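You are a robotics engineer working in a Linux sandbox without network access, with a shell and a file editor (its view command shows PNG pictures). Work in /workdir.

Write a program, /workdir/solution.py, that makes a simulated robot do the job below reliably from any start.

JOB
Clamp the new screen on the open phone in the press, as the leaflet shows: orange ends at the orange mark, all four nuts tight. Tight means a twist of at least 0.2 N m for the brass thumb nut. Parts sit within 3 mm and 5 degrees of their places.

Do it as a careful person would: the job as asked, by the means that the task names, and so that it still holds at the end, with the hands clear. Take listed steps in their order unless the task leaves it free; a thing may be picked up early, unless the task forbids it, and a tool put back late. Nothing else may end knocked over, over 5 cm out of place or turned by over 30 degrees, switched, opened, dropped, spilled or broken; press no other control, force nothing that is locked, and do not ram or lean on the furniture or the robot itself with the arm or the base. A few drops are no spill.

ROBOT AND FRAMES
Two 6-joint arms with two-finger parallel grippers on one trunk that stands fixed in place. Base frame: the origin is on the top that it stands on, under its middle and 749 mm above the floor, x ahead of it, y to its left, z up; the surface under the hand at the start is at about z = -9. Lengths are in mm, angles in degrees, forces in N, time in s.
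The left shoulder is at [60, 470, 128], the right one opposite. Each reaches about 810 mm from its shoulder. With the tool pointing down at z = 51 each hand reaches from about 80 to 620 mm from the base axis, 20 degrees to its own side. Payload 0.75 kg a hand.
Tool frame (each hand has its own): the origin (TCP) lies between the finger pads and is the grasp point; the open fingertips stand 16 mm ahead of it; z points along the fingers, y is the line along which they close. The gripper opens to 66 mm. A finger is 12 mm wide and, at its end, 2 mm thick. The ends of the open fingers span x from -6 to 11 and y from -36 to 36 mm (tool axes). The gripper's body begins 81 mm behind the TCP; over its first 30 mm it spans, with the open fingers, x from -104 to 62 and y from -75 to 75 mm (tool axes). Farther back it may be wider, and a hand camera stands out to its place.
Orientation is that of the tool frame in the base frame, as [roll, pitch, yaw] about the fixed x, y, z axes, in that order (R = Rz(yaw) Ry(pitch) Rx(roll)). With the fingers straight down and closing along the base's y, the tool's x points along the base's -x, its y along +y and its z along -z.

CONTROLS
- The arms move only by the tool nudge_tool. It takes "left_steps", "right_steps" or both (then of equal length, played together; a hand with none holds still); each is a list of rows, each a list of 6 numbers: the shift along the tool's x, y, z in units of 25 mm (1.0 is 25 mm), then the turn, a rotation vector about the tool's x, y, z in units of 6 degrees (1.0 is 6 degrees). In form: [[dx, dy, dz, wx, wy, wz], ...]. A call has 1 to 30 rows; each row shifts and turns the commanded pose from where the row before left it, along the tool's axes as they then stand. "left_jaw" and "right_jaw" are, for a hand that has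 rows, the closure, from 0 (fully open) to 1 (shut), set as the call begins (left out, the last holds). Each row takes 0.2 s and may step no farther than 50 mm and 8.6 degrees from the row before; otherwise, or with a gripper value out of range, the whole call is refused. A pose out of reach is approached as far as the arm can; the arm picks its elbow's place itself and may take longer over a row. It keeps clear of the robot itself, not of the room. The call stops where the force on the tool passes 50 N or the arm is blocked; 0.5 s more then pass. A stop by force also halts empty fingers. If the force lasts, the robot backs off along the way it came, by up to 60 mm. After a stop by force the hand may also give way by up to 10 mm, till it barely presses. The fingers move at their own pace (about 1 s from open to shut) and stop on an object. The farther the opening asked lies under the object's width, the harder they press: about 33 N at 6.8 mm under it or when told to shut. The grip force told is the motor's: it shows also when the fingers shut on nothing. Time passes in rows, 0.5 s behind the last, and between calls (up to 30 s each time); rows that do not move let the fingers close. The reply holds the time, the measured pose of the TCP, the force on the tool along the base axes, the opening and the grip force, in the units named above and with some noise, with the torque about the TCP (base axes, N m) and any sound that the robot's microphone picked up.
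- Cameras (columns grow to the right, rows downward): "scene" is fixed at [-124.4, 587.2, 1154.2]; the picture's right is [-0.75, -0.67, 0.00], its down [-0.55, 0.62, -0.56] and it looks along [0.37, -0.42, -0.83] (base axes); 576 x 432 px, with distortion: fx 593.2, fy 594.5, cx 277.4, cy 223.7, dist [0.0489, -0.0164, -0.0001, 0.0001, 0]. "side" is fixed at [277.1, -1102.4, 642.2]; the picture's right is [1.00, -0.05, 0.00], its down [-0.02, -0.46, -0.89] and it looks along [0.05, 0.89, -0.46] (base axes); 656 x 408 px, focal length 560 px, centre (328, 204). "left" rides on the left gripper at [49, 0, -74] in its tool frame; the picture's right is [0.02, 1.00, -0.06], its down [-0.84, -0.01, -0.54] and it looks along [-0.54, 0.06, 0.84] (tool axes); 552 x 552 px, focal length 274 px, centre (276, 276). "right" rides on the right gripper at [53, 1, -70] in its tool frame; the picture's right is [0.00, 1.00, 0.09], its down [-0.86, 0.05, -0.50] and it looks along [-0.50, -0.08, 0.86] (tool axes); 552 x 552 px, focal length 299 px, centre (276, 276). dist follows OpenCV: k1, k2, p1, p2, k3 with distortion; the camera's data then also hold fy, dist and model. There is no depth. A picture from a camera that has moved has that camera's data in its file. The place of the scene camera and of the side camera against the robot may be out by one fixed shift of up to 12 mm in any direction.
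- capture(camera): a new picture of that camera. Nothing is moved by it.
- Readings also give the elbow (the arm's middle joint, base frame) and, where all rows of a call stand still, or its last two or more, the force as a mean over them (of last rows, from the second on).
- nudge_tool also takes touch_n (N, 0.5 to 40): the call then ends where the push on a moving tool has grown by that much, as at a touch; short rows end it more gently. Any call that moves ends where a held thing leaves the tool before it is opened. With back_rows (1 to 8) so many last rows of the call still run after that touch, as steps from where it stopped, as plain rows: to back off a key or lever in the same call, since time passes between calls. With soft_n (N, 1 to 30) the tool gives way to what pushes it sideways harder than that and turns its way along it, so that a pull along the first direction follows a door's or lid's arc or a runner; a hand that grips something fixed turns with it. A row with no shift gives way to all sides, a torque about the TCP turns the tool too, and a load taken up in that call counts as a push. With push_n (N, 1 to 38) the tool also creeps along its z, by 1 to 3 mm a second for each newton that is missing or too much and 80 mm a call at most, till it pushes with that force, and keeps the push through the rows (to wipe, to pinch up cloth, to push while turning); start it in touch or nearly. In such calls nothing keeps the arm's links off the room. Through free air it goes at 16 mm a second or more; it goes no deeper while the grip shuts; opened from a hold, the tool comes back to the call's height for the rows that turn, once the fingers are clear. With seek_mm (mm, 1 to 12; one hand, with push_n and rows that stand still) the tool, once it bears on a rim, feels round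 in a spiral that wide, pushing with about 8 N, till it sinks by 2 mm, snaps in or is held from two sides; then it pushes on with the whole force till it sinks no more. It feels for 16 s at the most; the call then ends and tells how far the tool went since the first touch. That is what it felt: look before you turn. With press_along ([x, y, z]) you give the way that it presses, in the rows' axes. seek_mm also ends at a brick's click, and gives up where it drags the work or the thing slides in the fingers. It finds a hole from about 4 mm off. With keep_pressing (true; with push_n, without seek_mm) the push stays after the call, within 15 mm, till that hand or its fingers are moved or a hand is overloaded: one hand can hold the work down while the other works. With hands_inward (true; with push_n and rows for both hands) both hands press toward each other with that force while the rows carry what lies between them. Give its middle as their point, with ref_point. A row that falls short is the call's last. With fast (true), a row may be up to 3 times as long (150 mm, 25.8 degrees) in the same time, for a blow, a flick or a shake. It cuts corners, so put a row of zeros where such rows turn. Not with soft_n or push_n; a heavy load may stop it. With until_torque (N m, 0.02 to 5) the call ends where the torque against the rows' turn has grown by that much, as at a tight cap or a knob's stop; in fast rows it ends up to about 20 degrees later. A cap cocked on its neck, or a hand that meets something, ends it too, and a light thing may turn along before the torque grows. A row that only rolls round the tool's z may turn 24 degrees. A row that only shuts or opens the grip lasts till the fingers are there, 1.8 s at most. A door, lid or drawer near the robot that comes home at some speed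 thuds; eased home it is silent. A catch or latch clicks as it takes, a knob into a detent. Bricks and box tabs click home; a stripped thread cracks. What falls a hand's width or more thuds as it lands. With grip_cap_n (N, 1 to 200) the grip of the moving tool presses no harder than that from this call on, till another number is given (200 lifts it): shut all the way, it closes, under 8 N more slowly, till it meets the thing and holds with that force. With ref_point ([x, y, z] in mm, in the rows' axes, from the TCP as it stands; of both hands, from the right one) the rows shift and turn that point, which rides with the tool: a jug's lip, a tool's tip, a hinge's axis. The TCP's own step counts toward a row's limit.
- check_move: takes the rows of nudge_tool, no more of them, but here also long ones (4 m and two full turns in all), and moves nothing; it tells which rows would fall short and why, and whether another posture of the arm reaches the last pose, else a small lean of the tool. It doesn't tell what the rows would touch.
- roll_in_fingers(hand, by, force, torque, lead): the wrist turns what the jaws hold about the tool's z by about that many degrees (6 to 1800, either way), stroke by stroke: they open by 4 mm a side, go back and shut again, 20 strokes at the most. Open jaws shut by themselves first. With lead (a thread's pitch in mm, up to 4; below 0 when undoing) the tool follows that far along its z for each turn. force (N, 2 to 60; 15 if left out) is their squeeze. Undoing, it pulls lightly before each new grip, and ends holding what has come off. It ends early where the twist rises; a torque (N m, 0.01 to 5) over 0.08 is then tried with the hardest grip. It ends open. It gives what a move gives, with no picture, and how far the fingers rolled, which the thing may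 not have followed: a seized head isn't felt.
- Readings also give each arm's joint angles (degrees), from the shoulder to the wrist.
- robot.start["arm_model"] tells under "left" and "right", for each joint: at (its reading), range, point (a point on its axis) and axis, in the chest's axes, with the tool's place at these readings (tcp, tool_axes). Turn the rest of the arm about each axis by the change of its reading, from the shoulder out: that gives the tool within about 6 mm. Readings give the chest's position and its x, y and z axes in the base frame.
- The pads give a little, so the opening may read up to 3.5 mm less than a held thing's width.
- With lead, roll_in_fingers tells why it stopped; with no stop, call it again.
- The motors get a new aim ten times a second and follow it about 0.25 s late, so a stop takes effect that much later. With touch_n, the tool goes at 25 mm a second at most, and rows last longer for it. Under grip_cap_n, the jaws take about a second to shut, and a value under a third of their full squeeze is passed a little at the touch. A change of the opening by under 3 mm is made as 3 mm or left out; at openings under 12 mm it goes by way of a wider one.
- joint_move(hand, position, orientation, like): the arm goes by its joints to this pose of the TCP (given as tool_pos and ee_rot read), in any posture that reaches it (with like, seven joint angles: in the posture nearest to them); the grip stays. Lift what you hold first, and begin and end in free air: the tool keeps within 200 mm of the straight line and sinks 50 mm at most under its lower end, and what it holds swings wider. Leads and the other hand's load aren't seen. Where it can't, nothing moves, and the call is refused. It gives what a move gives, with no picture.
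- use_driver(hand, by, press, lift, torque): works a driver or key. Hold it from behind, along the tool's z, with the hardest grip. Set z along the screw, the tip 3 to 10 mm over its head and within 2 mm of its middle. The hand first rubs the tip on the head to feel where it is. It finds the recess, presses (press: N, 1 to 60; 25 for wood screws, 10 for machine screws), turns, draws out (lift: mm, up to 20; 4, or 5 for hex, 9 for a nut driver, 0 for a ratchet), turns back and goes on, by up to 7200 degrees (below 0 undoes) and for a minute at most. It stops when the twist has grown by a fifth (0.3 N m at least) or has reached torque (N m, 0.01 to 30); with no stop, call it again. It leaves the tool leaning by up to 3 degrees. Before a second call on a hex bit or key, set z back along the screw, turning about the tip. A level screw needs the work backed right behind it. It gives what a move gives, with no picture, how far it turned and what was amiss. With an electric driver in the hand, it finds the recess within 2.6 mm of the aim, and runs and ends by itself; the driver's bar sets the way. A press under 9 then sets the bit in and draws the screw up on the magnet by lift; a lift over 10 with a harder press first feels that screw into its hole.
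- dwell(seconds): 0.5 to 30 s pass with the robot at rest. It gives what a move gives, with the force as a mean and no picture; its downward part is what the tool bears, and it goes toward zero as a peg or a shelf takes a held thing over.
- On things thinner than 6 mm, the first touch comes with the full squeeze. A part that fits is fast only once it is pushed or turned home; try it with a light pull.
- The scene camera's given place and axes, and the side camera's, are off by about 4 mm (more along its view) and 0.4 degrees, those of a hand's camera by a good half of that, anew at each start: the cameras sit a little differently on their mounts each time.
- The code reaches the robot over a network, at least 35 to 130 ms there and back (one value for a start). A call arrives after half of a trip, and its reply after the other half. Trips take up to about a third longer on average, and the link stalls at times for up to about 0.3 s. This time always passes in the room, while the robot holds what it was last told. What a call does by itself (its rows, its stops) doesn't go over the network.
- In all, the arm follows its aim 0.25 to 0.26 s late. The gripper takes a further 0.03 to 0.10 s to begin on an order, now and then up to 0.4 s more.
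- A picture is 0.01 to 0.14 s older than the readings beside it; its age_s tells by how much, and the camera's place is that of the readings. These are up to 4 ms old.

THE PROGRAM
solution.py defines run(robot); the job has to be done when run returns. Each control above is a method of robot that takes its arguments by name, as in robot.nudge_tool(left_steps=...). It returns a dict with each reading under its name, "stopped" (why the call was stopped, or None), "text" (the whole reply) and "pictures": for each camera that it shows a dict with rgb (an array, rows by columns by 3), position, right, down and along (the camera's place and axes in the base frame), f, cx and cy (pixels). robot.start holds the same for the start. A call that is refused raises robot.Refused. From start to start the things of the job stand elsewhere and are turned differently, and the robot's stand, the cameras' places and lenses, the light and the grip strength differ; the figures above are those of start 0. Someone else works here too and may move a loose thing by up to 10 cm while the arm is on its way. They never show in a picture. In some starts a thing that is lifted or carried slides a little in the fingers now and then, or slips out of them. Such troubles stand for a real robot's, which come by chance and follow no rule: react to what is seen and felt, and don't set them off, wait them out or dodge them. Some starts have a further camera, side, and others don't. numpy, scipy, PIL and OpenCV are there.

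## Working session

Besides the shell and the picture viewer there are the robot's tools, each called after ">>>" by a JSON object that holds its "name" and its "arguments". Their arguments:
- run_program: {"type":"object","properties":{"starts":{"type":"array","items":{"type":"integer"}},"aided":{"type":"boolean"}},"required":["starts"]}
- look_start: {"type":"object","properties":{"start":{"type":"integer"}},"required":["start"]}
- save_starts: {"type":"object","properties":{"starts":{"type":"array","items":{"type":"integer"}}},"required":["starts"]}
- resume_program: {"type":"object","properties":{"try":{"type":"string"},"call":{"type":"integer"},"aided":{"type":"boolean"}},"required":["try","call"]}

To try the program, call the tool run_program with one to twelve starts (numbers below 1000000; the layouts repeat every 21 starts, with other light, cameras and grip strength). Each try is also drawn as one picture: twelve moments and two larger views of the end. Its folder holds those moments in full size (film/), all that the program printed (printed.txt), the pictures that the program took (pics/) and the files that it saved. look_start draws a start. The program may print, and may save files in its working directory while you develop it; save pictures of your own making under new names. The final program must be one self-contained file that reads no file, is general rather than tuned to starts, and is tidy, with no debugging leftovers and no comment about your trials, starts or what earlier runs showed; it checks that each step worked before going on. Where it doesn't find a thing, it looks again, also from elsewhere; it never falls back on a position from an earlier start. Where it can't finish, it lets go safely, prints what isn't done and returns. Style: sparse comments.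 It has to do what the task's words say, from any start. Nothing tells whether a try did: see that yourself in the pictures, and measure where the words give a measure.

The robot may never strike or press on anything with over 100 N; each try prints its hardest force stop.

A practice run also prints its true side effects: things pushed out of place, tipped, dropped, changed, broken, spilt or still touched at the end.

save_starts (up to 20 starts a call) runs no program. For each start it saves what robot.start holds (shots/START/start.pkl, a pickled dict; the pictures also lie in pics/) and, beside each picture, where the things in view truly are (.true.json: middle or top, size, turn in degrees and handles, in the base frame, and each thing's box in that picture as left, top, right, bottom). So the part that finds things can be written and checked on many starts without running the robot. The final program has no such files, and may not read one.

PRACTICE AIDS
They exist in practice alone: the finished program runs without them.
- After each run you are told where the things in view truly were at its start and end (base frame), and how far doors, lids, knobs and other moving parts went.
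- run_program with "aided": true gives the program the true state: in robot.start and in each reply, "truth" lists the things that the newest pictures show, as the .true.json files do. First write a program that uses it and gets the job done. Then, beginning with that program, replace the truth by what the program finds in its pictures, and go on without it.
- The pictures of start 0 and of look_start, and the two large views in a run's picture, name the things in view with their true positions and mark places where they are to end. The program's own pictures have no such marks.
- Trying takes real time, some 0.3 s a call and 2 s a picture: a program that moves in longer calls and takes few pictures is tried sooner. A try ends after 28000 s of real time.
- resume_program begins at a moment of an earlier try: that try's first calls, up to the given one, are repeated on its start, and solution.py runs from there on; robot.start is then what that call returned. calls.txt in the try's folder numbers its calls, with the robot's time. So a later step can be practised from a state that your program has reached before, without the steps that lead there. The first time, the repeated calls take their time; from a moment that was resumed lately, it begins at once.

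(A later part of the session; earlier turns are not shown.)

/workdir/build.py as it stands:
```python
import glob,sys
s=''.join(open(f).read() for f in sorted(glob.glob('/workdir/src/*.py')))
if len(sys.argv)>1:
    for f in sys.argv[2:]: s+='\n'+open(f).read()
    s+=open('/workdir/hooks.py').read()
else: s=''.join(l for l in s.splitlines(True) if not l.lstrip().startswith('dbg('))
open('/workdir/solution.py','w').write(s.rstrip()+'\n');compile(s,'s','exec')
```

```bash
cd /workdir && python3 build.py dev && python3 lint.py
```

```text
unused local pts in distance
unused local profile in nest_shape
unused local scale in fit_shape
unused local others in fit_shape
unused local sight in find_mount
unused local turn in propose
unused local sigma in examine
unused local others in hunt
unused local part in crowding
unused local kind in of_kind
unused local T in in_the_way
unused local skip in in_the_way
unused local taken in locate
unused local now in lay_by
undefined save_state in step
undefined load_state in resumed
unused ['os', 'resumed']
unknown attr set()
long [924, 1003, 1121, 1486, 1494, 1789, 1902, 1905, 1916, 1917, 1922, 1923, 1928, 1930, 1938]
```

>>> {"name": "run_program", "arguments": {"starts": [1,3,7,10,11,14,15,16,17,18,20], "aided": true}}

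```text
start 1: the program ran to its end; ended at 1676 s after 1115 calls; force stops 0; side effects: none; picture: runs/025_start1/film.png
truly, at the start (base frame, mm): press base middle [293.0, 77.0, 25.0], turned 93.0 degrees; blue end nest middle [183.0, -7.0, 8.0], turned -144.0 degrees; blue end nest middle [28.0, 316.0, 8.0], turned -161.0 degrees; red bed block middle [122.0, 88.0, -2.0], turned -69.0 degrees; open phone body middle [259.0, -181.0, 9.0], turned -90.0 degrees; new screen middle [342.0, -173.0, 7.0], turned 106.0 degrees; green rubber pad middle [417.0, 55.0, -2.0], turned -73.0 degrees; pressure plate middle [441.0, -162.0, 9.0], turned 115.0 degrees; black cross bar middle [252.0, 252.0, -2.0], turned -70.0 degrees; black cross bar middle [266.0, 438.0, -2.0], turned 32.0 degrees; brass thumb nut middle [205.0, 290.0, 1.0], turned 82.0 degrees; brass thumb nut middle [89.0, 340.0, 1.0], turned 159.0 degrees; brass thumb nut middle [358.0, 288.0, 1.0], turned 173.0 degrees; brass thumb nut middle [175.0, 377.0, 1.0], turned -23.0 degrees; green main board middle [401.0, -454.0, 7.0], turned -67.0 degrees; brown link board middle [326.0, -439.0, 5.0], turned -67.0 degrees
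truly, at the end (base frame, mm): press base middle [294.0, 78.0, 25.0], turned 92.0 degrees; blue end nest middle [292.0, 136.0, 22.0], turned 93.0 degrees; blue end nest middle [297.0, 19.0, 22.0], turned -88.0 degrees; red bed block middle [294.0, 78.0, 11.0], turned -88.0 degrees; open phone body middle [295.0, 77.0, 19.0], turned 92.0 degrees; new screen middle [295.0, 78.0, 23.0], turned 93.0 degrees; green rubber pad middle [295.0, 77.0, 29.0], turned 93.0 degrees; pressure plate middle [294.0, 77.0, 35.0], turned -88.0 degrees; black cross bar middle [293.0, 114.0, 43.0], turned 92.0 degrees; black cross bar middle [295.0, 41.0, 43.0], turned -88.0 degrees; brass thumb nut middle [338.0, 116.0, 54.0], turned -48.0 degrees; brass thumb nut middle [250.0, 39.0, 54.0], turned -36.0 degrees; brass thumb nut middle [341.0, 43.0, 54.0], turned -131.0 degrees; brass thumb nut middle [247.0, 112.0, 54.0], turned -35.0 degrees; white sim reader middle [295.0, -494.0, 6.0], turned -67.0 degrees; brown link board middle [326.0, -439.0, 5.0], turned -67.0 degrees

start 3: the program ran to its end; ended at 1551 s after 1022 calls; force stops 0; side effects: none; picture: runs/025_start3/film.png
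truly, at the start (base frame, mm): press base middle [343.0, 36.0, 26.0], turned -88.0 degrees; blue end nest middle [653.0, 293.0, 10.0], turned -77.0 degrees; blue end nest middle [356.0, 302.0, 10.0], turned -7.0 degrees; red bed block middle [444.0, 340.0, -1.0], turned 157.0 degrees; open phone body middle [272.0, -231.0, 10.0], turned 100.0 degrees; new screen middle [359.0, -204.0, 8.0], turned -92.0 degrees; green rubber pad middle [483.0, 20.0, -1.0], turned -91.0 degrees; pressure plate middle [441.0, -184.0, 10.0], turned 88.0 degrees; black cross bar middle [218.0, -27.0, 0.0], turned -8.0 degrees; black cross bar middle [234.0, 399.0, 0.0], turned 6.0 degrees; brass thumb nut middle [251.0, 200.0, 2.0], turned -85.0 degrees; brass thumb nut middle [199.0, 210.0, 2.0], turned -67.0 degrees; brass thumb nut middle [293.0, 267.0, 2.0], turned 82.0 degrees; brass thumb nut middle [452.0, 278.0, 2.0], turned -136.0 degrees; ribbed rest middle [357.0, -207.0, 1.0], turned -76.0 degrees; leaflet middle [639.0, 25.0, 132.0], turned -90.0 degrees
truly, at the end (base frame, mm): press base middle [344.0, 36.0, 26.0], turned -89.0 degrees; blue end nest middle [346.0, -22.0, 23.0], turned -89.0 degrees; blue end nest middle [343.0, 93.0, 23.0], turned 91.0 degrees; red bed block middle [344.0, 35.0, 13.0], turned -89.0 degrees; open phone body middle [344.0, 35.0, 20.0], turned -88.0 degrees; new screen middle [344.0, 36.0, 25.0], turned -89.0 degrees; green rubber pad middle [344.0, 35.0, 30.0], turned -89.0 degrees; pressure plate middle [344.0, 36.0, 37.0], turned -89.0 degrees; black cross bar middle [345.0, -1.0, 45.0], turned 91.0 degrees; black cross bar middle [344.0, 72.0, 45.0], turned 91.0 degrees; brass thumb nut middle [391.0, 0.0, 56.0], turned 158.0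 degrees; brass thumb nut middle [298.0, 72.0, 56.0], turned 136.0 degrees; brass thumb nut middle [300.0, -2.0, 56.0], turned 170.0 degrees; brass thumb nut middle [389.0, 74.0, 56.0], turned 65.0 degrees; green main board middle [337.0, -487.0, 8.0], turned -83.0 degrees; brown link board middle [265.0, -448.0, 7.0], turned -83.0 degrees

start 7: the program ran to its end; ended at 1307 s after 888 calls; force stops 0; side effects: none; picture: runs/025_start7/film.png
truly, at the start (base frame, mm): press base middle [272.0, 36.0, 27.0], turned -152.0 degrees; blue end nest middle [47.0, 150.0, 10.0], turned -14.0 degrees; blue end nest middle [529.0, 275.0, 10.0], turned -82.0 degrees; red bed block middle [397.0, 98.0, -1.0], turned 150.0 degrees; open phone body middle [264.0, -217.0, 10.0], turned -107.0 degrees; new screen middle [350.0, -229.0, 8.0], turned -99.0 degrees; green rubber pad middle [468.0, -40.0, -1.0], turned -93.0 degrees; pressure plate middle [443.0, -237.0, 10.0], turned -70.0 degrees; black cross bar middle [381.0, -65.0, 0.0], turned -166.0 degrees; black cross bar middle [450.0, 188.0, 0.0], turned 7.0 degrees; brass thumb nut middle [331.0, 258.0, 2.0], turned -41.0 degrees; brass thumb nut middle [158.0, 362.0, 2.0], turned -143.0 degrees; brass thumb nut middle [393.0, 202.0, 2.0], turned 126.0 degrees; brass thumb nut middle [223.0, 263.0, 2.0], turned -176.0 degrees; ribbed rest middle [352.0, -227.0, 1.0], turned -96.0 degrees; frame glue carton middle [651.0, 336.0, 41.0], turned -64.0 degrees
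truly, at the end (base frame, mm): press base middle [272.0, 36.0, 27.0], turned -152.0 degrees; blue end nest middle [326.0, 64.0, 24.0], turned 28.0 degrees; blue end nest middle [219.0, 7.0, 24.0], turned -152.0 degrees; red bed block middle [272.0, 36.0, 14.0], turned -152.0 degrees; open phone body middle [274.0, 35.0, 21.0], turned -152.0 degrees; new screen middle [273.0, 36.0, 26.0], turned -152.0 degrees; green rubber pad middle [272.0, 36.0, 31.0], turned -152.0 degrees; pressure plate middle [273.0, 36.0, 38.0], turned 28.0 degrees; black cross bar middle [238.0, 18.0, 47.0], turned 28.0 degrees; black cross bar middle [306.0, 54.0, 47.0], turned 28.0 degrees; brass thumb nut middle [284.0, 96.0, 58.0], turned 119.0 degrees; brass thumb nut middle [216.0, 60.0, 58.0], turned -59.0 degrees; brass thumb nut middle [329.0, 12.0, 58.0], turned 11.0 degrees; brass thumb nut middle [261.0, -24.0, 58.0], turned -110.0 degrees; brown link board middle [303.0, -428.0, 7.0], turned -114.0 degrees; green main board middle [350.0, -498.0, 8.0], turned -114.0 degrees

start 10: the program ran to its end; ended at 1613 s after 1060 calls; force stops 0; side effects: none; picture: runs/025_start10/film.png
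truly, at the start (base frame, mm): press base middle [369.0, -19.0, 33.0], turned -95.0 degrees; blue end nest middle [263.0, 168.0, 15.0], turned -81.0 degrees; blue end nest middle [539.0, 241.0, 15.0], turned -168.0 degrees; red bed block middle [434.0, 342.0, 3.0], turned 85.0 degrees; open phone body middle [242.0, -192.0, 13.0], turned 77.0 degrees; new screen middle [339.0, -213.0, 11.0], turned 83.0 degrees; green rubber pad middle [482.0, -45.0, 3.0], turned -95.0 degrees; pressure plate middle [436.0, -222.0, 13.0], turned -98.0 degrees; black cross bar middle [237.0, -1.0, 4.0], turned -176.0 degrees; black cross bar middle [395.0, 131.0, 4.0], turned 98.0 degrees; brass thumb nut middle [127.0, 241.0, 7.0], turned 162.0 degrees; brass thumb nut middle [265.0, 281.0, 7.0], turned -3.0 degrees; brass thumb nut middle [384.0, 261.0, 7.0], turned -125.0 degrees; brass thumb nut middle [455.0, 214.0, 7.0], turned 24.0 degrees; ribbed rest middle [337.0, -208.0, 4.0], turned -97.0 degrees; frame glue carton middle [613.0, 385.0, 45.0], turned -31.0 degrees
truly, at the end (base frame, mm): press base middle [375.0, -12.0, 33.0], turned -95.0 degrees; blue end nest middle [369.0, -76.0, 30.0], turned -96.0 degrees; blue end nest middle [381.0, 52.0, 30.0], turned 85.0 degrees; red bed block middle [375.0, -12.0, 18.0], turned 85.0 degrees; open phone body middle [376.0, -12.0, 26.0], turned -95.0 degrees; new screen middle [376.0, -12.0, 31.0], turned -96.0 degrees; green rubber pad middle [375.0, -12.0, 37.0], turned -95.0 degrees; pressure plate middle [375.0, -11.0, 45.0], turned 85.0 degrees; black cross bar middle [372.0, -52.0, 53.0], turned 85.0 degrees; black cross bar middle [380.0, 27.0, 53.0], turned -95.0 degrees; brass thumb nut middle [329.0, 33.0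, 66.0], turned 32.0 degrees; brass thumb nut middle [322.0, -48.0, 66.0], turned 163.0 degrees; brass thumb nut middle [429.0, 24.0, 66.0], turned 177.0 degrees; brass thumb nut middle [422.0, -57.0, 66.0], turned -93.0 degrees; brown link board middle [290.0, -440.0, 10.0], turned -79.0 degrees; green main board middle [364.0, -474.0, 11.0], turned -79.0 degrees

start 11: the program ran to its end; ended at 1923 s after 1219 calls; force stops 0; side effects: none; picture: runs/025_start11/film.png
truly, at the start (base frame, mm): press base middle [304.0, -51.0, 31.0], turned -175.0 degrees; blue end nest middle [378.0, 145.0, 13.0], turned -80.0 degrees; blue end nest middle [75.0, 323.0, 13.0], turned -72.0 degrees; red bed block middle [333.0, 333.0, 1.0], turned 149.0 degrees; open phone body middle [431.0, -233.0, 12.0], turned 84.0 degrees; new screen middle [349.0, -235.0, 9.0], turned -97.0 degrees; green rubber pad middle [449.0, 20.0, 1.0], turned -89.0 degrees; pressure plate middle [266.0, -233.0, 11.0], turned -95.0 degrees; black cross bar middle [202.0, 73.0, 2.0], turned -70.0 degrees; black cross bar middle [434.0, 295.0, 2.0], turned 156.0 degrees; brass thumb nut middle [184.0, 289.0, 5.0], turned 83.0 degrees; brass thumb nut middle [241.0, 356.0, 5.0], turned -55.0 degrees; brass thumb nut middle [281.0, 210.0, 5.0], turned -18.0 degrees; brass thumb nut middle [300.0, 280.0, 5.0], turned 46.0 degrees; ribbed rest middle [353.0, -232.0, 2.0], turned -85.0 degrees; leaflet middle [608.0, -3.0, 137.0], turned -92.0 degrees
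truly, at the end (base frame, mm): press base middle [304.0, -51.0, 31.0], turned -176.0 degrees; blue end nest middle [367.0, -46.0, 27.0], turned 4.0 degrees; blue end nest middle [241.0, -56.0, 27.0], turned -175.0 degrees; red bed block middle [304.0, -51.0, 16.0], turned 4.0 degrees; open phone body middle [304.0, -50.0, 24.0], turned -175.0 degrees; new screen middle [305.0, -50.0, 29.0], turned -175.0 degrees; green rubber pad middle [304.0, -50.0, 35.0], turned 4.0 degrees; pressure plate middle [304.0, -51.0, 42.0], turned 5.0 degrees; black cross bar middle [345.0, -47.0, 51.0], turned 5.0 degrees; black cross bar middle [263.0, -54.0, 51.0], turned 4.0 degrees; brass thumb nut middle [348.0, -98.0, 63.0], turned 97.0 degrees; brass thumb nut middle [268.0, -104.0, 63.0], turned -153.0 degrees; brass thumb nut middle [341.0, 2.0, 63.0], turned -105.0 degrees; brass thumb nut middle [260.0, -5.0, 63.0], turned 168.0 degrees; brown link board middle [290.0, -462.0, 8.0], turned -88.0 degrees; white phone battery middle [359.0, -425.0, 10.0], turned -88.0 degrees

start 14: the program ran to its end; ended at 1410 s after 958 calls; force stops 0; side effects: none; picture: runs/025_start14/film.png
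truly, at the start (base frame, mm): press base middle [334.0, 92.0, 26.0], turned -94.0 degrees; blue end nest middle [441.0, 352.0, 7.0], turned -172.0 degrees; blue end nest middle [252.0, 208.0, 7.0], turned 138.0 degrees; red bed block middle [396.0, 254.0, -4.0], turned -143.0 degrees; open phone body middle [469.0, -176.0, 7.0], turned -82.0 degrees; new screen middle [370.0, -187.0, 4.0], turned -94.0 degrees; green rubber pad middle [463.0, 73.0, -4.0], turned -83.0 degrees; pressure plate middle [275.0, -181.0, 6.0], turned -85.0 degrees; black cross bar middle [128.0, 117.0, -4.0], turned -143.0 degrees; black cross bar middle [178.0, -4.0, -4.0], turned -94.0 degrees; brass thumb nut middle [101.0, 248.0, -1.0], turned -173.0 degrees; brass thumb nut middle [101.0, 348.0, -1.0], turned -163.0 degrees; brass thumb nut middle [357.0, 300.0, -1.0], turned 132.0 degrees; brass thumb nut middle [265.0, 379.0, -1.0], turned -107.0 degrees; ribbed rest middle [369.0, -190.0, -3.0], turned -98.0 degrees; leaflet middle [613.0, 59.0, 121.0], turned -87.0 degrees
truly, at the end (base frame, mm): press base middle [336.0, 92.0, 26.0], turned -94.0 degrees; blue end nest middle [340.0, 156.0, 22.0], turned 86.0 degrees; blue end nest middle [331.0, 27.0, 22.0], turned -94.0 degrees; red bed block middle [336.0, 91.0, 11.0], turned 86.0 degrees; open phone body middle [335.0, 93.0, 19.0], turned -94.0 degrees; new screen middle [335.0, 93.0, 24.0], turned -94.0 degrees; green rubber pad middle [335.0, 92.0, 30.0], turned 86.0 degrees; pressure plate middle [336.0, 92.0, 37.0], turned 86.0 degrees; black cross bar middle [333.0, 51.0, 46.0], turned 86.0 degrees; black cross bar middle [339.0, 133.0, 46.0], turned 86.0 degrees; brass thumb nut middle [384.0, 47.0, 59.0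], turned -11.0 degrees; brass thumb nut middle [282.0, 54.0, 59.0], turned 63.0 degrees; brass thumb nut middle [288.0, 136.0, 59.0], turned 174.0 degrees; brass thumb nut middle [389.0, 129.0, 59.0], turned -114.0 degrees; white sim reader middle [265.0, -468.0, 4.0], turned -93.0 degrees; brown link board middle [322.0, -429.0, 3.0], turned -93.0 degrees

start 15: the program ran to its end; ended at 1541 s after 1005 calls; force stops 0; side effects: none; picture: runs/025_start15/film.png
truly, at the start (base frame, mm): press base middle [356.0, 127.0, 28.0], turned -115.0 degrees; blue end nest middle [546.0, 381.0, 10.0], turned 109.0 degrees; blue end nest middle [196.0, 165.0, 10.0], turned 73.0 degrees; red bed block middle [296.0, 301.0, -1.0], turned 88.0 degrees; open phone body middle [203.0, -111.0, 10.0], turned 107.0 degrees; new screen middle [292.0, -95.0, 8.0], turned 96.0 degrees; green rubber pad middle [479.0, 71.0, -1.0], turned -98.0 degrees; pressure plate middle [386.0, -83.0, 10.0], turned -86.0 degrees; black cross bar middle [382.0, 458.0, 0.0], turned -92.0 degrees; black cross bar middle [137.0, 280.0, 0.0], turned 8.0 degrees; brass thumb nut middle [231.0, 264.0, 2.0], turned -135.0 degrees; brass thumb nut middle [260.0, 427.0, 2.0], turned -153.0 degrees; brass thumb nut middle [510.0, 285.0, 2.0], turned 55.0 degrees; brass thumb nut middle [351.0, 352.0, 2.0], turned -9.0 degrees; phone frame middle [378.0, -358.0, 11.0], turned -102.0 degrees; green main board middle [292.0, -383.0, 8.0], turned -102.0 degrees
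truly, at the end (base frame, mm): press base middle [365.0, 118.0, 28.0], turned -118.0 degrees; blue end nest middle [395.0, 173.0, 24.0], turned 62.0 degrees; blue end nest middle [336.0, 63.0, 24.0], turned -118.0 degrees; red bed block middle [365.0, 119.0, 14.0], turned -118.0 degrees; open phone body middle [365.0, 118.0, 21.0], turned -118.0 degrees; new screen middle [366.0, 118.0, 26.0], turned -118.0 degrees; green rubber pad middle [365.0, 118.0, 32.0], turned -118.0 degrees; pressure plate middle [365.0, 118.0, 39.0], turned -118.0 degrees; black cross bar middle [346.0, 83.0, 47.0], turned 61.0 degrees; black cross bar middle [383.0, 153.0, 47.0], turned -118.0 degrees; brass thumb nut middle [303.0, 107.0, 59.0], turned -1.0 degrees; brass thumb nut middle [341.0, 176.0, 59.0], turned -19.0 degrees; brass thumb nut middle [427.0, 130.0, 59.0], turned 174.0 degrees; brass thumb nut middle [389.0, 60.0, 59.0], turned -66.0 degrees; green main board middle [292.0, -383.0, 8.0], turned -102.0 degrees; phone frame middle [378.0, -358.0, 11.0], turned -102.0 degrees

start 16: the program ran to its end; ended at 1610 s after 1036 calls; force stops 0; side effects: none; picture: runs/025_start16/film.png
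truly, at the start (base frame, mm): press base middle [369.0, -11.0, 30.0], turned -86.0 degrees; blue end nest middle [226.0, 43.0, 12.0], turned 56.0 degrees; blue end nest middle [172.0, 233.0, 12.0], turned -131.0 degrees; red bed block middle [24.0, 207.0, 1.0], turned -98.0 degrees; open phone body middle [490.0, -263.0, 10.0], turned -83.0 degrees; new screen middle [403.0, -286.0, 8.0], turned 85.0 degrees; green rubber pad middle [483.0, -26.0, 1.0], turned -87.0 degrees; pressure plate middle [315.0, -299.0, 10.0], turned -84.0 degrees; black cross bar middle [406.0, 153.0, 1.0], turned 54.0 degrees; black cross bar middle [338.0, 432.0, 1.0], turned 147.0 degrees; brass thumb nut middle [260.0, 263.0, 4.0], turned -89.0 degrees; brass thumb nut middle [385.0, 235.0, 4.0], turned -80.0 degrees; brass thumb nut middle [225.0, 127.0, 4.0], turned 117.0 degrees; brass thumb nut middle [451.0, 239.0, 4.0], turned -43.0 degrees; leaflet middle [638.0, -5.0, 130.0], turned -87.0 degrees; ribbed rest middle [400.0, -286.0, 2.0], turned -84.0 degrees
truly, at the end (base frame, mm): press base middle [369.0, -11.0, 30.0], turned -86.0 degrees; blue end nest middle [374.0, -73.0, 26.0], turned -86.0 degrees; blue end nest middle [365.0, 52.0, 26.0], turned 93.0 degrees; red bed block middle [369.0, -11.0, 15.0], turned 94.0 degrees; open phone body middle [370.0, -11.0, 23.0], turned -86.0 degrees; new screen middle [370.0, -11.0, 28.0], turned -86.0 degrees; green rubber pad middle [369.0, -11.0, 34.0], turned -86.0 degrees; pressure plate middle [369.0, -11.0, 41.0], turned -86.0 degrees; black cross bar middle [366.0, 29.0, 50.0], turned 95.0 degrees; black cross bar middle [373.0, -51.0, 50.0], turned 94.0 degrees; brass thumb nut middle [416.0, 33.0, 62.0], turned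 24.0 degrees; brass thumb nut middle [422.0, -47.0, 62.0], turned -32.0 degrees; brass thumb nut middle [323.0, -54.0, 62.0], turned 119.0 degrees; brass thumb nut middle [317.0, 25.0, 62.0], turned 101.0 degrees; silver shield can middle [288.0, -440.0, 9.0], turned -86.0 degrees; brown link board middle [344.0, -478.0, 7.0], turned -86.0 degrees

start 17: the program ran to its end; ended at 1431 s after 940 calls; force stops 0; side effects: none; picture: runs/025_start17/film.png
truly, at the start (base frame, mm): press base middle [243.0, -20.0, 24.0], turned 179.0 degrees; blue end nest middle [380.0, 85.0, 7.0], turned -140.0 degrees; blue end nest middle [203.0, 167.0, 7.0], turned 127.0 degrees; red bed block middle [394.0, 224.0, -4.0], turned -51.0 degrees; open phone body middle [430.0, -220.0, 7.0], turned 91.0 degrees; new screen middle [343.0, -202.0, 4.0], turned 94.0 degrees; green rubber pad middle [469.0, 15.0, -4.0], turned -90.0 degrees; pressure plate middle [256.0, -212.0, 6.0], turned 92.0 degrees; black cross bar middle [464.0, 249.0, -4.0], turned 14.0 degrees; black cross bar middle [236.0, 320.0, -4.0], turned -87.0 degrees; brass thumb nut middle [281.0, 232.0, -1.0], turned -76.0 degrees; brass thumb nut middle [71.0, 155.0, -1.0], turned 160.0 degrees; brass thumb nut middle [373.0, 153.0, -1.0], turned -79.0 degrees; brass thumb nut middle [388.0, 360.0, -1.0], turned 74.0 degrees; ribbed rest middle [342.0, -204.0, -3.0], turned -87.0 degrees; frame glue carton middle [587.0, 462.0, 37.0], turned -105.0 degrees
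truly, at the end (base frame, mm): press base middle [243.0, -20.0, 24.0], turned 179.0 degrees; blue end nest middle [182.0, -19.0, 21.0], turned 179.0 degrees; blue end nest middle [304.0, -22.0, 21.0], turned -1.0 degrees; red bed block middle [243.0, -19.0, 10.0], turned -1.0 degrees; open phone body middle [243.0, -21.0, 18.0], turned 179.0 degrees; new screen middle [244.0, -20.0, 23.0], turned 179.0 degrees; green rubber pad middle [243.0, -20.0, 28.0], turned 179.0 degrees; pressure plate middle [243.0, -19.0, 35.0], turned -1.0 degrees; black cross bar middle [282.0, -21.0, 44.0], turned 179.0 degrees; black cross bar middle [205.0, -19.0, 44.0], turned -1.0 degrees; brass thumb nut middle [281.0, -69.0, 55.0], turned -80.0 degrees; brass thumb nut middle [204.0, -68.0, 55.0], turned -36.0 degrees; brass thumb nut middle [283.0, 27.0, 55.0], turned -140.0 degrees; brass thumb nut middle [205.0, 29.0, 55.0], turned 178.0 degrees; white sim reader middle [311.0, -508.0, 5.0], turned -92.0 degrees; silver shield can middle [313.0, -424.0, 5.0], turned -92.0 degrees

start 18: the program ran to its end; ended at 2077 s after 1350 calls; force stops 1, the hardest at 50 N; side effects: none; picture: runs/025_start18/film.png
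truly, at the start (base frame, mm): press base middle [377.0, -42.0, 32.0], turned -84.0 degrees; blue end nest middle [437.0, 163.0, 14.0], turned 124.0 degrees; blue end nest middle [443.0, 291.0, 14.0], turned 168.0 degrees; red bed block middle [203.0, 81.0, 3.0], turned -139.0 degrees; open phone body middle [476.0, -248.0, 14.0], turned -83.0 degrees; new screen middle [364.0, -255.0, 11.0], turned 97.0 degrees; green rubber pad middle [488.0, -1.0, 3.0], turned -84.0 degrees; pressure plate middle [283.0, -269.0, 13.0], turned 93.0 degrees; black cross bar middle [201.0, 361.0, 4.0], turned 96.0 degrees; black cross bar middle [174.0, -91.0, 4.0], turned -94.0 degrees; brass thumb nut middle [304.0, 99.0, 7.0], turned -44.0 degrees; brass thumb nut middle [117.0, 176.0, 7.0], turned 9.0 degrees; brass thumb nut middle [297.0, 173.0, 7.0], turned 156.0 degrees; brass thumb nut middle [391.0, 356.0, 7.0], turned -55.0 degrees; ribbed rest middle [368.0, -257.0, 5.0], turned -83.0 degrees; leaflet middle [644.0, -4.0, 135.0], turned -87.0 degrees
truly, at the end (base frame, mm): press base middle [393.0, -46.0, 32.0], turned -83.0 degrees; blue end nest middle [400.0, -108.0, 29.0], turned -83.0 degrees; blue end nest middle [385.0, 15.0, 29.0], turned 97.0 degrees; red bed block middle [393.0, -46.0, 18.0], turned 97.0 degrees; open phone body middle [392.0, -46.0, 26.0], turned -83.0 degrees; new screen middle [392.0, -47.0, 31.0], turned -83.0 degrees; green rubber pad middle [392.0, -47.0, 36.0], turned -83.0 degrees; pressure plate middle [392.0, -47.0, 44.0], turned 98.0 degrees; black cross bar middle [388.0, -7.0, 52.0], turned -83.0 degrees; black cross bar middle [397.0, -85.0, 52.0], turned 97.0 degrees; brass thumb nut middle [446.0, -79.0, 64.0], turned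 26.0 degrees; brass thumb nut middle [436.0, 0.0, 64.0], turned -11.0 degrees; brass thumb nut middle [339.0, -13.0, 64.0], turned -154.0 degrees; brass thumb nut middle [349.0, -91.0, 64.0], turned -125.0 degrees; silver shield can middle [316.0, -440.0, 12.0], turned -92.0 degrees; white sim reader middle [314.0, -518.0, 12.0], turned -92.0 degrees

start 20: the program ran to its end; ended at 1682 s after 1119 calls; force stops 0; side effects: none; picture: runs/025_start20/film.png
truly, at the start (base frame, mm): press base middle [333.0, -24.0, 24.0], turned -87.0 degrees; blue end nest middle [498.0, 333.0, 6.0], turned 58.0 degrees; blue end nest middle [194.0, -9.0, 6.0], turned -149.0 degrees; red bed block middle [212.0, 263.0, -4.0], turned 26.0 degrees; open phone body middle [363.0, -225.0, 6.0], turned -72.0 degrees; new screen middle [264.0, -252.0, 4.0], turned 81.0 degrees; green rubber pad middle [466.0, -111.0, -4.0], turned -87.0 degrees; pressure plate middle [167.0, -285.0, 5.0], turned -63.0 degrees; black cross bar middle [444.0, 209.0, -4.0], turned 62.0 degrees; black cross bar middle [349.0, 306.0, -4.0], turned 48.0 degrees; brass thumb nut middle [223.0, 189.0, -1.0], turned 175.0 degrees; brass thumb nut middle [114.0, 361.0, -1.0], turned 25.0 degrees; brass thumb nut middle [322.0, 208.0, -1.0], turned 138.0 degrees; brass thumb nut middle [290.0, 253.0, -1.0], turned 135.0 degrees; ribbed rest middle [261.0, -253.0, -3.0], turned -73.0 degrees; leaflet middle [629.0, -25.0, 134.0], turned -88.0 degrees
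truly, at the end (base frame, mm): press base middle [336.0, -24.0, 24.0], turned -88.0 degrees; blue end nest middle [334.0, 36.0, 21.0], turned 92.0 degrees; blue end nest middle [339.0, -84.0, 21.0], turned -88.0 degrees; red bed block middle [336.0, -23.0, 10.0], turned 92.0 degrees; open phone body middle [336.0, -24.0, 18.0], turned -88.0 degrees; new screen middle [336.0, -24.0, 22.0], turned -88.0 degrees; green rubber pad middle [337.0, -24.0, 28.0], turned 92.0 degrees; pressure plate middle [336.0, -24.0, 35.0], turned 92.0 degrees; black cross bar middle [338.0, -63.0, 43.0], turned 92.0 degrees; black cross bar middle [335.0, 14.0, 43.0], turned -88.0 degrees; brass thumb nut middle [290.0, -64.0, 55.0], turned 92.0 degrees; brass thumb nut middle [385.0, -61.0, 55.0], turned 150.0 degrees; brass thumb nut middle [288.0, 13.0, 55.0], turned 145.0 degrees; brass thumb nut middle [382.0, 16.0, 55.0], turned 85.0 degrees; brown link board middle [315.0, -521.0, 3.0], turned -62.0 degrees; silver shield can middle [251.0, -512.0, 4.0], turned -62.0 degrees
```

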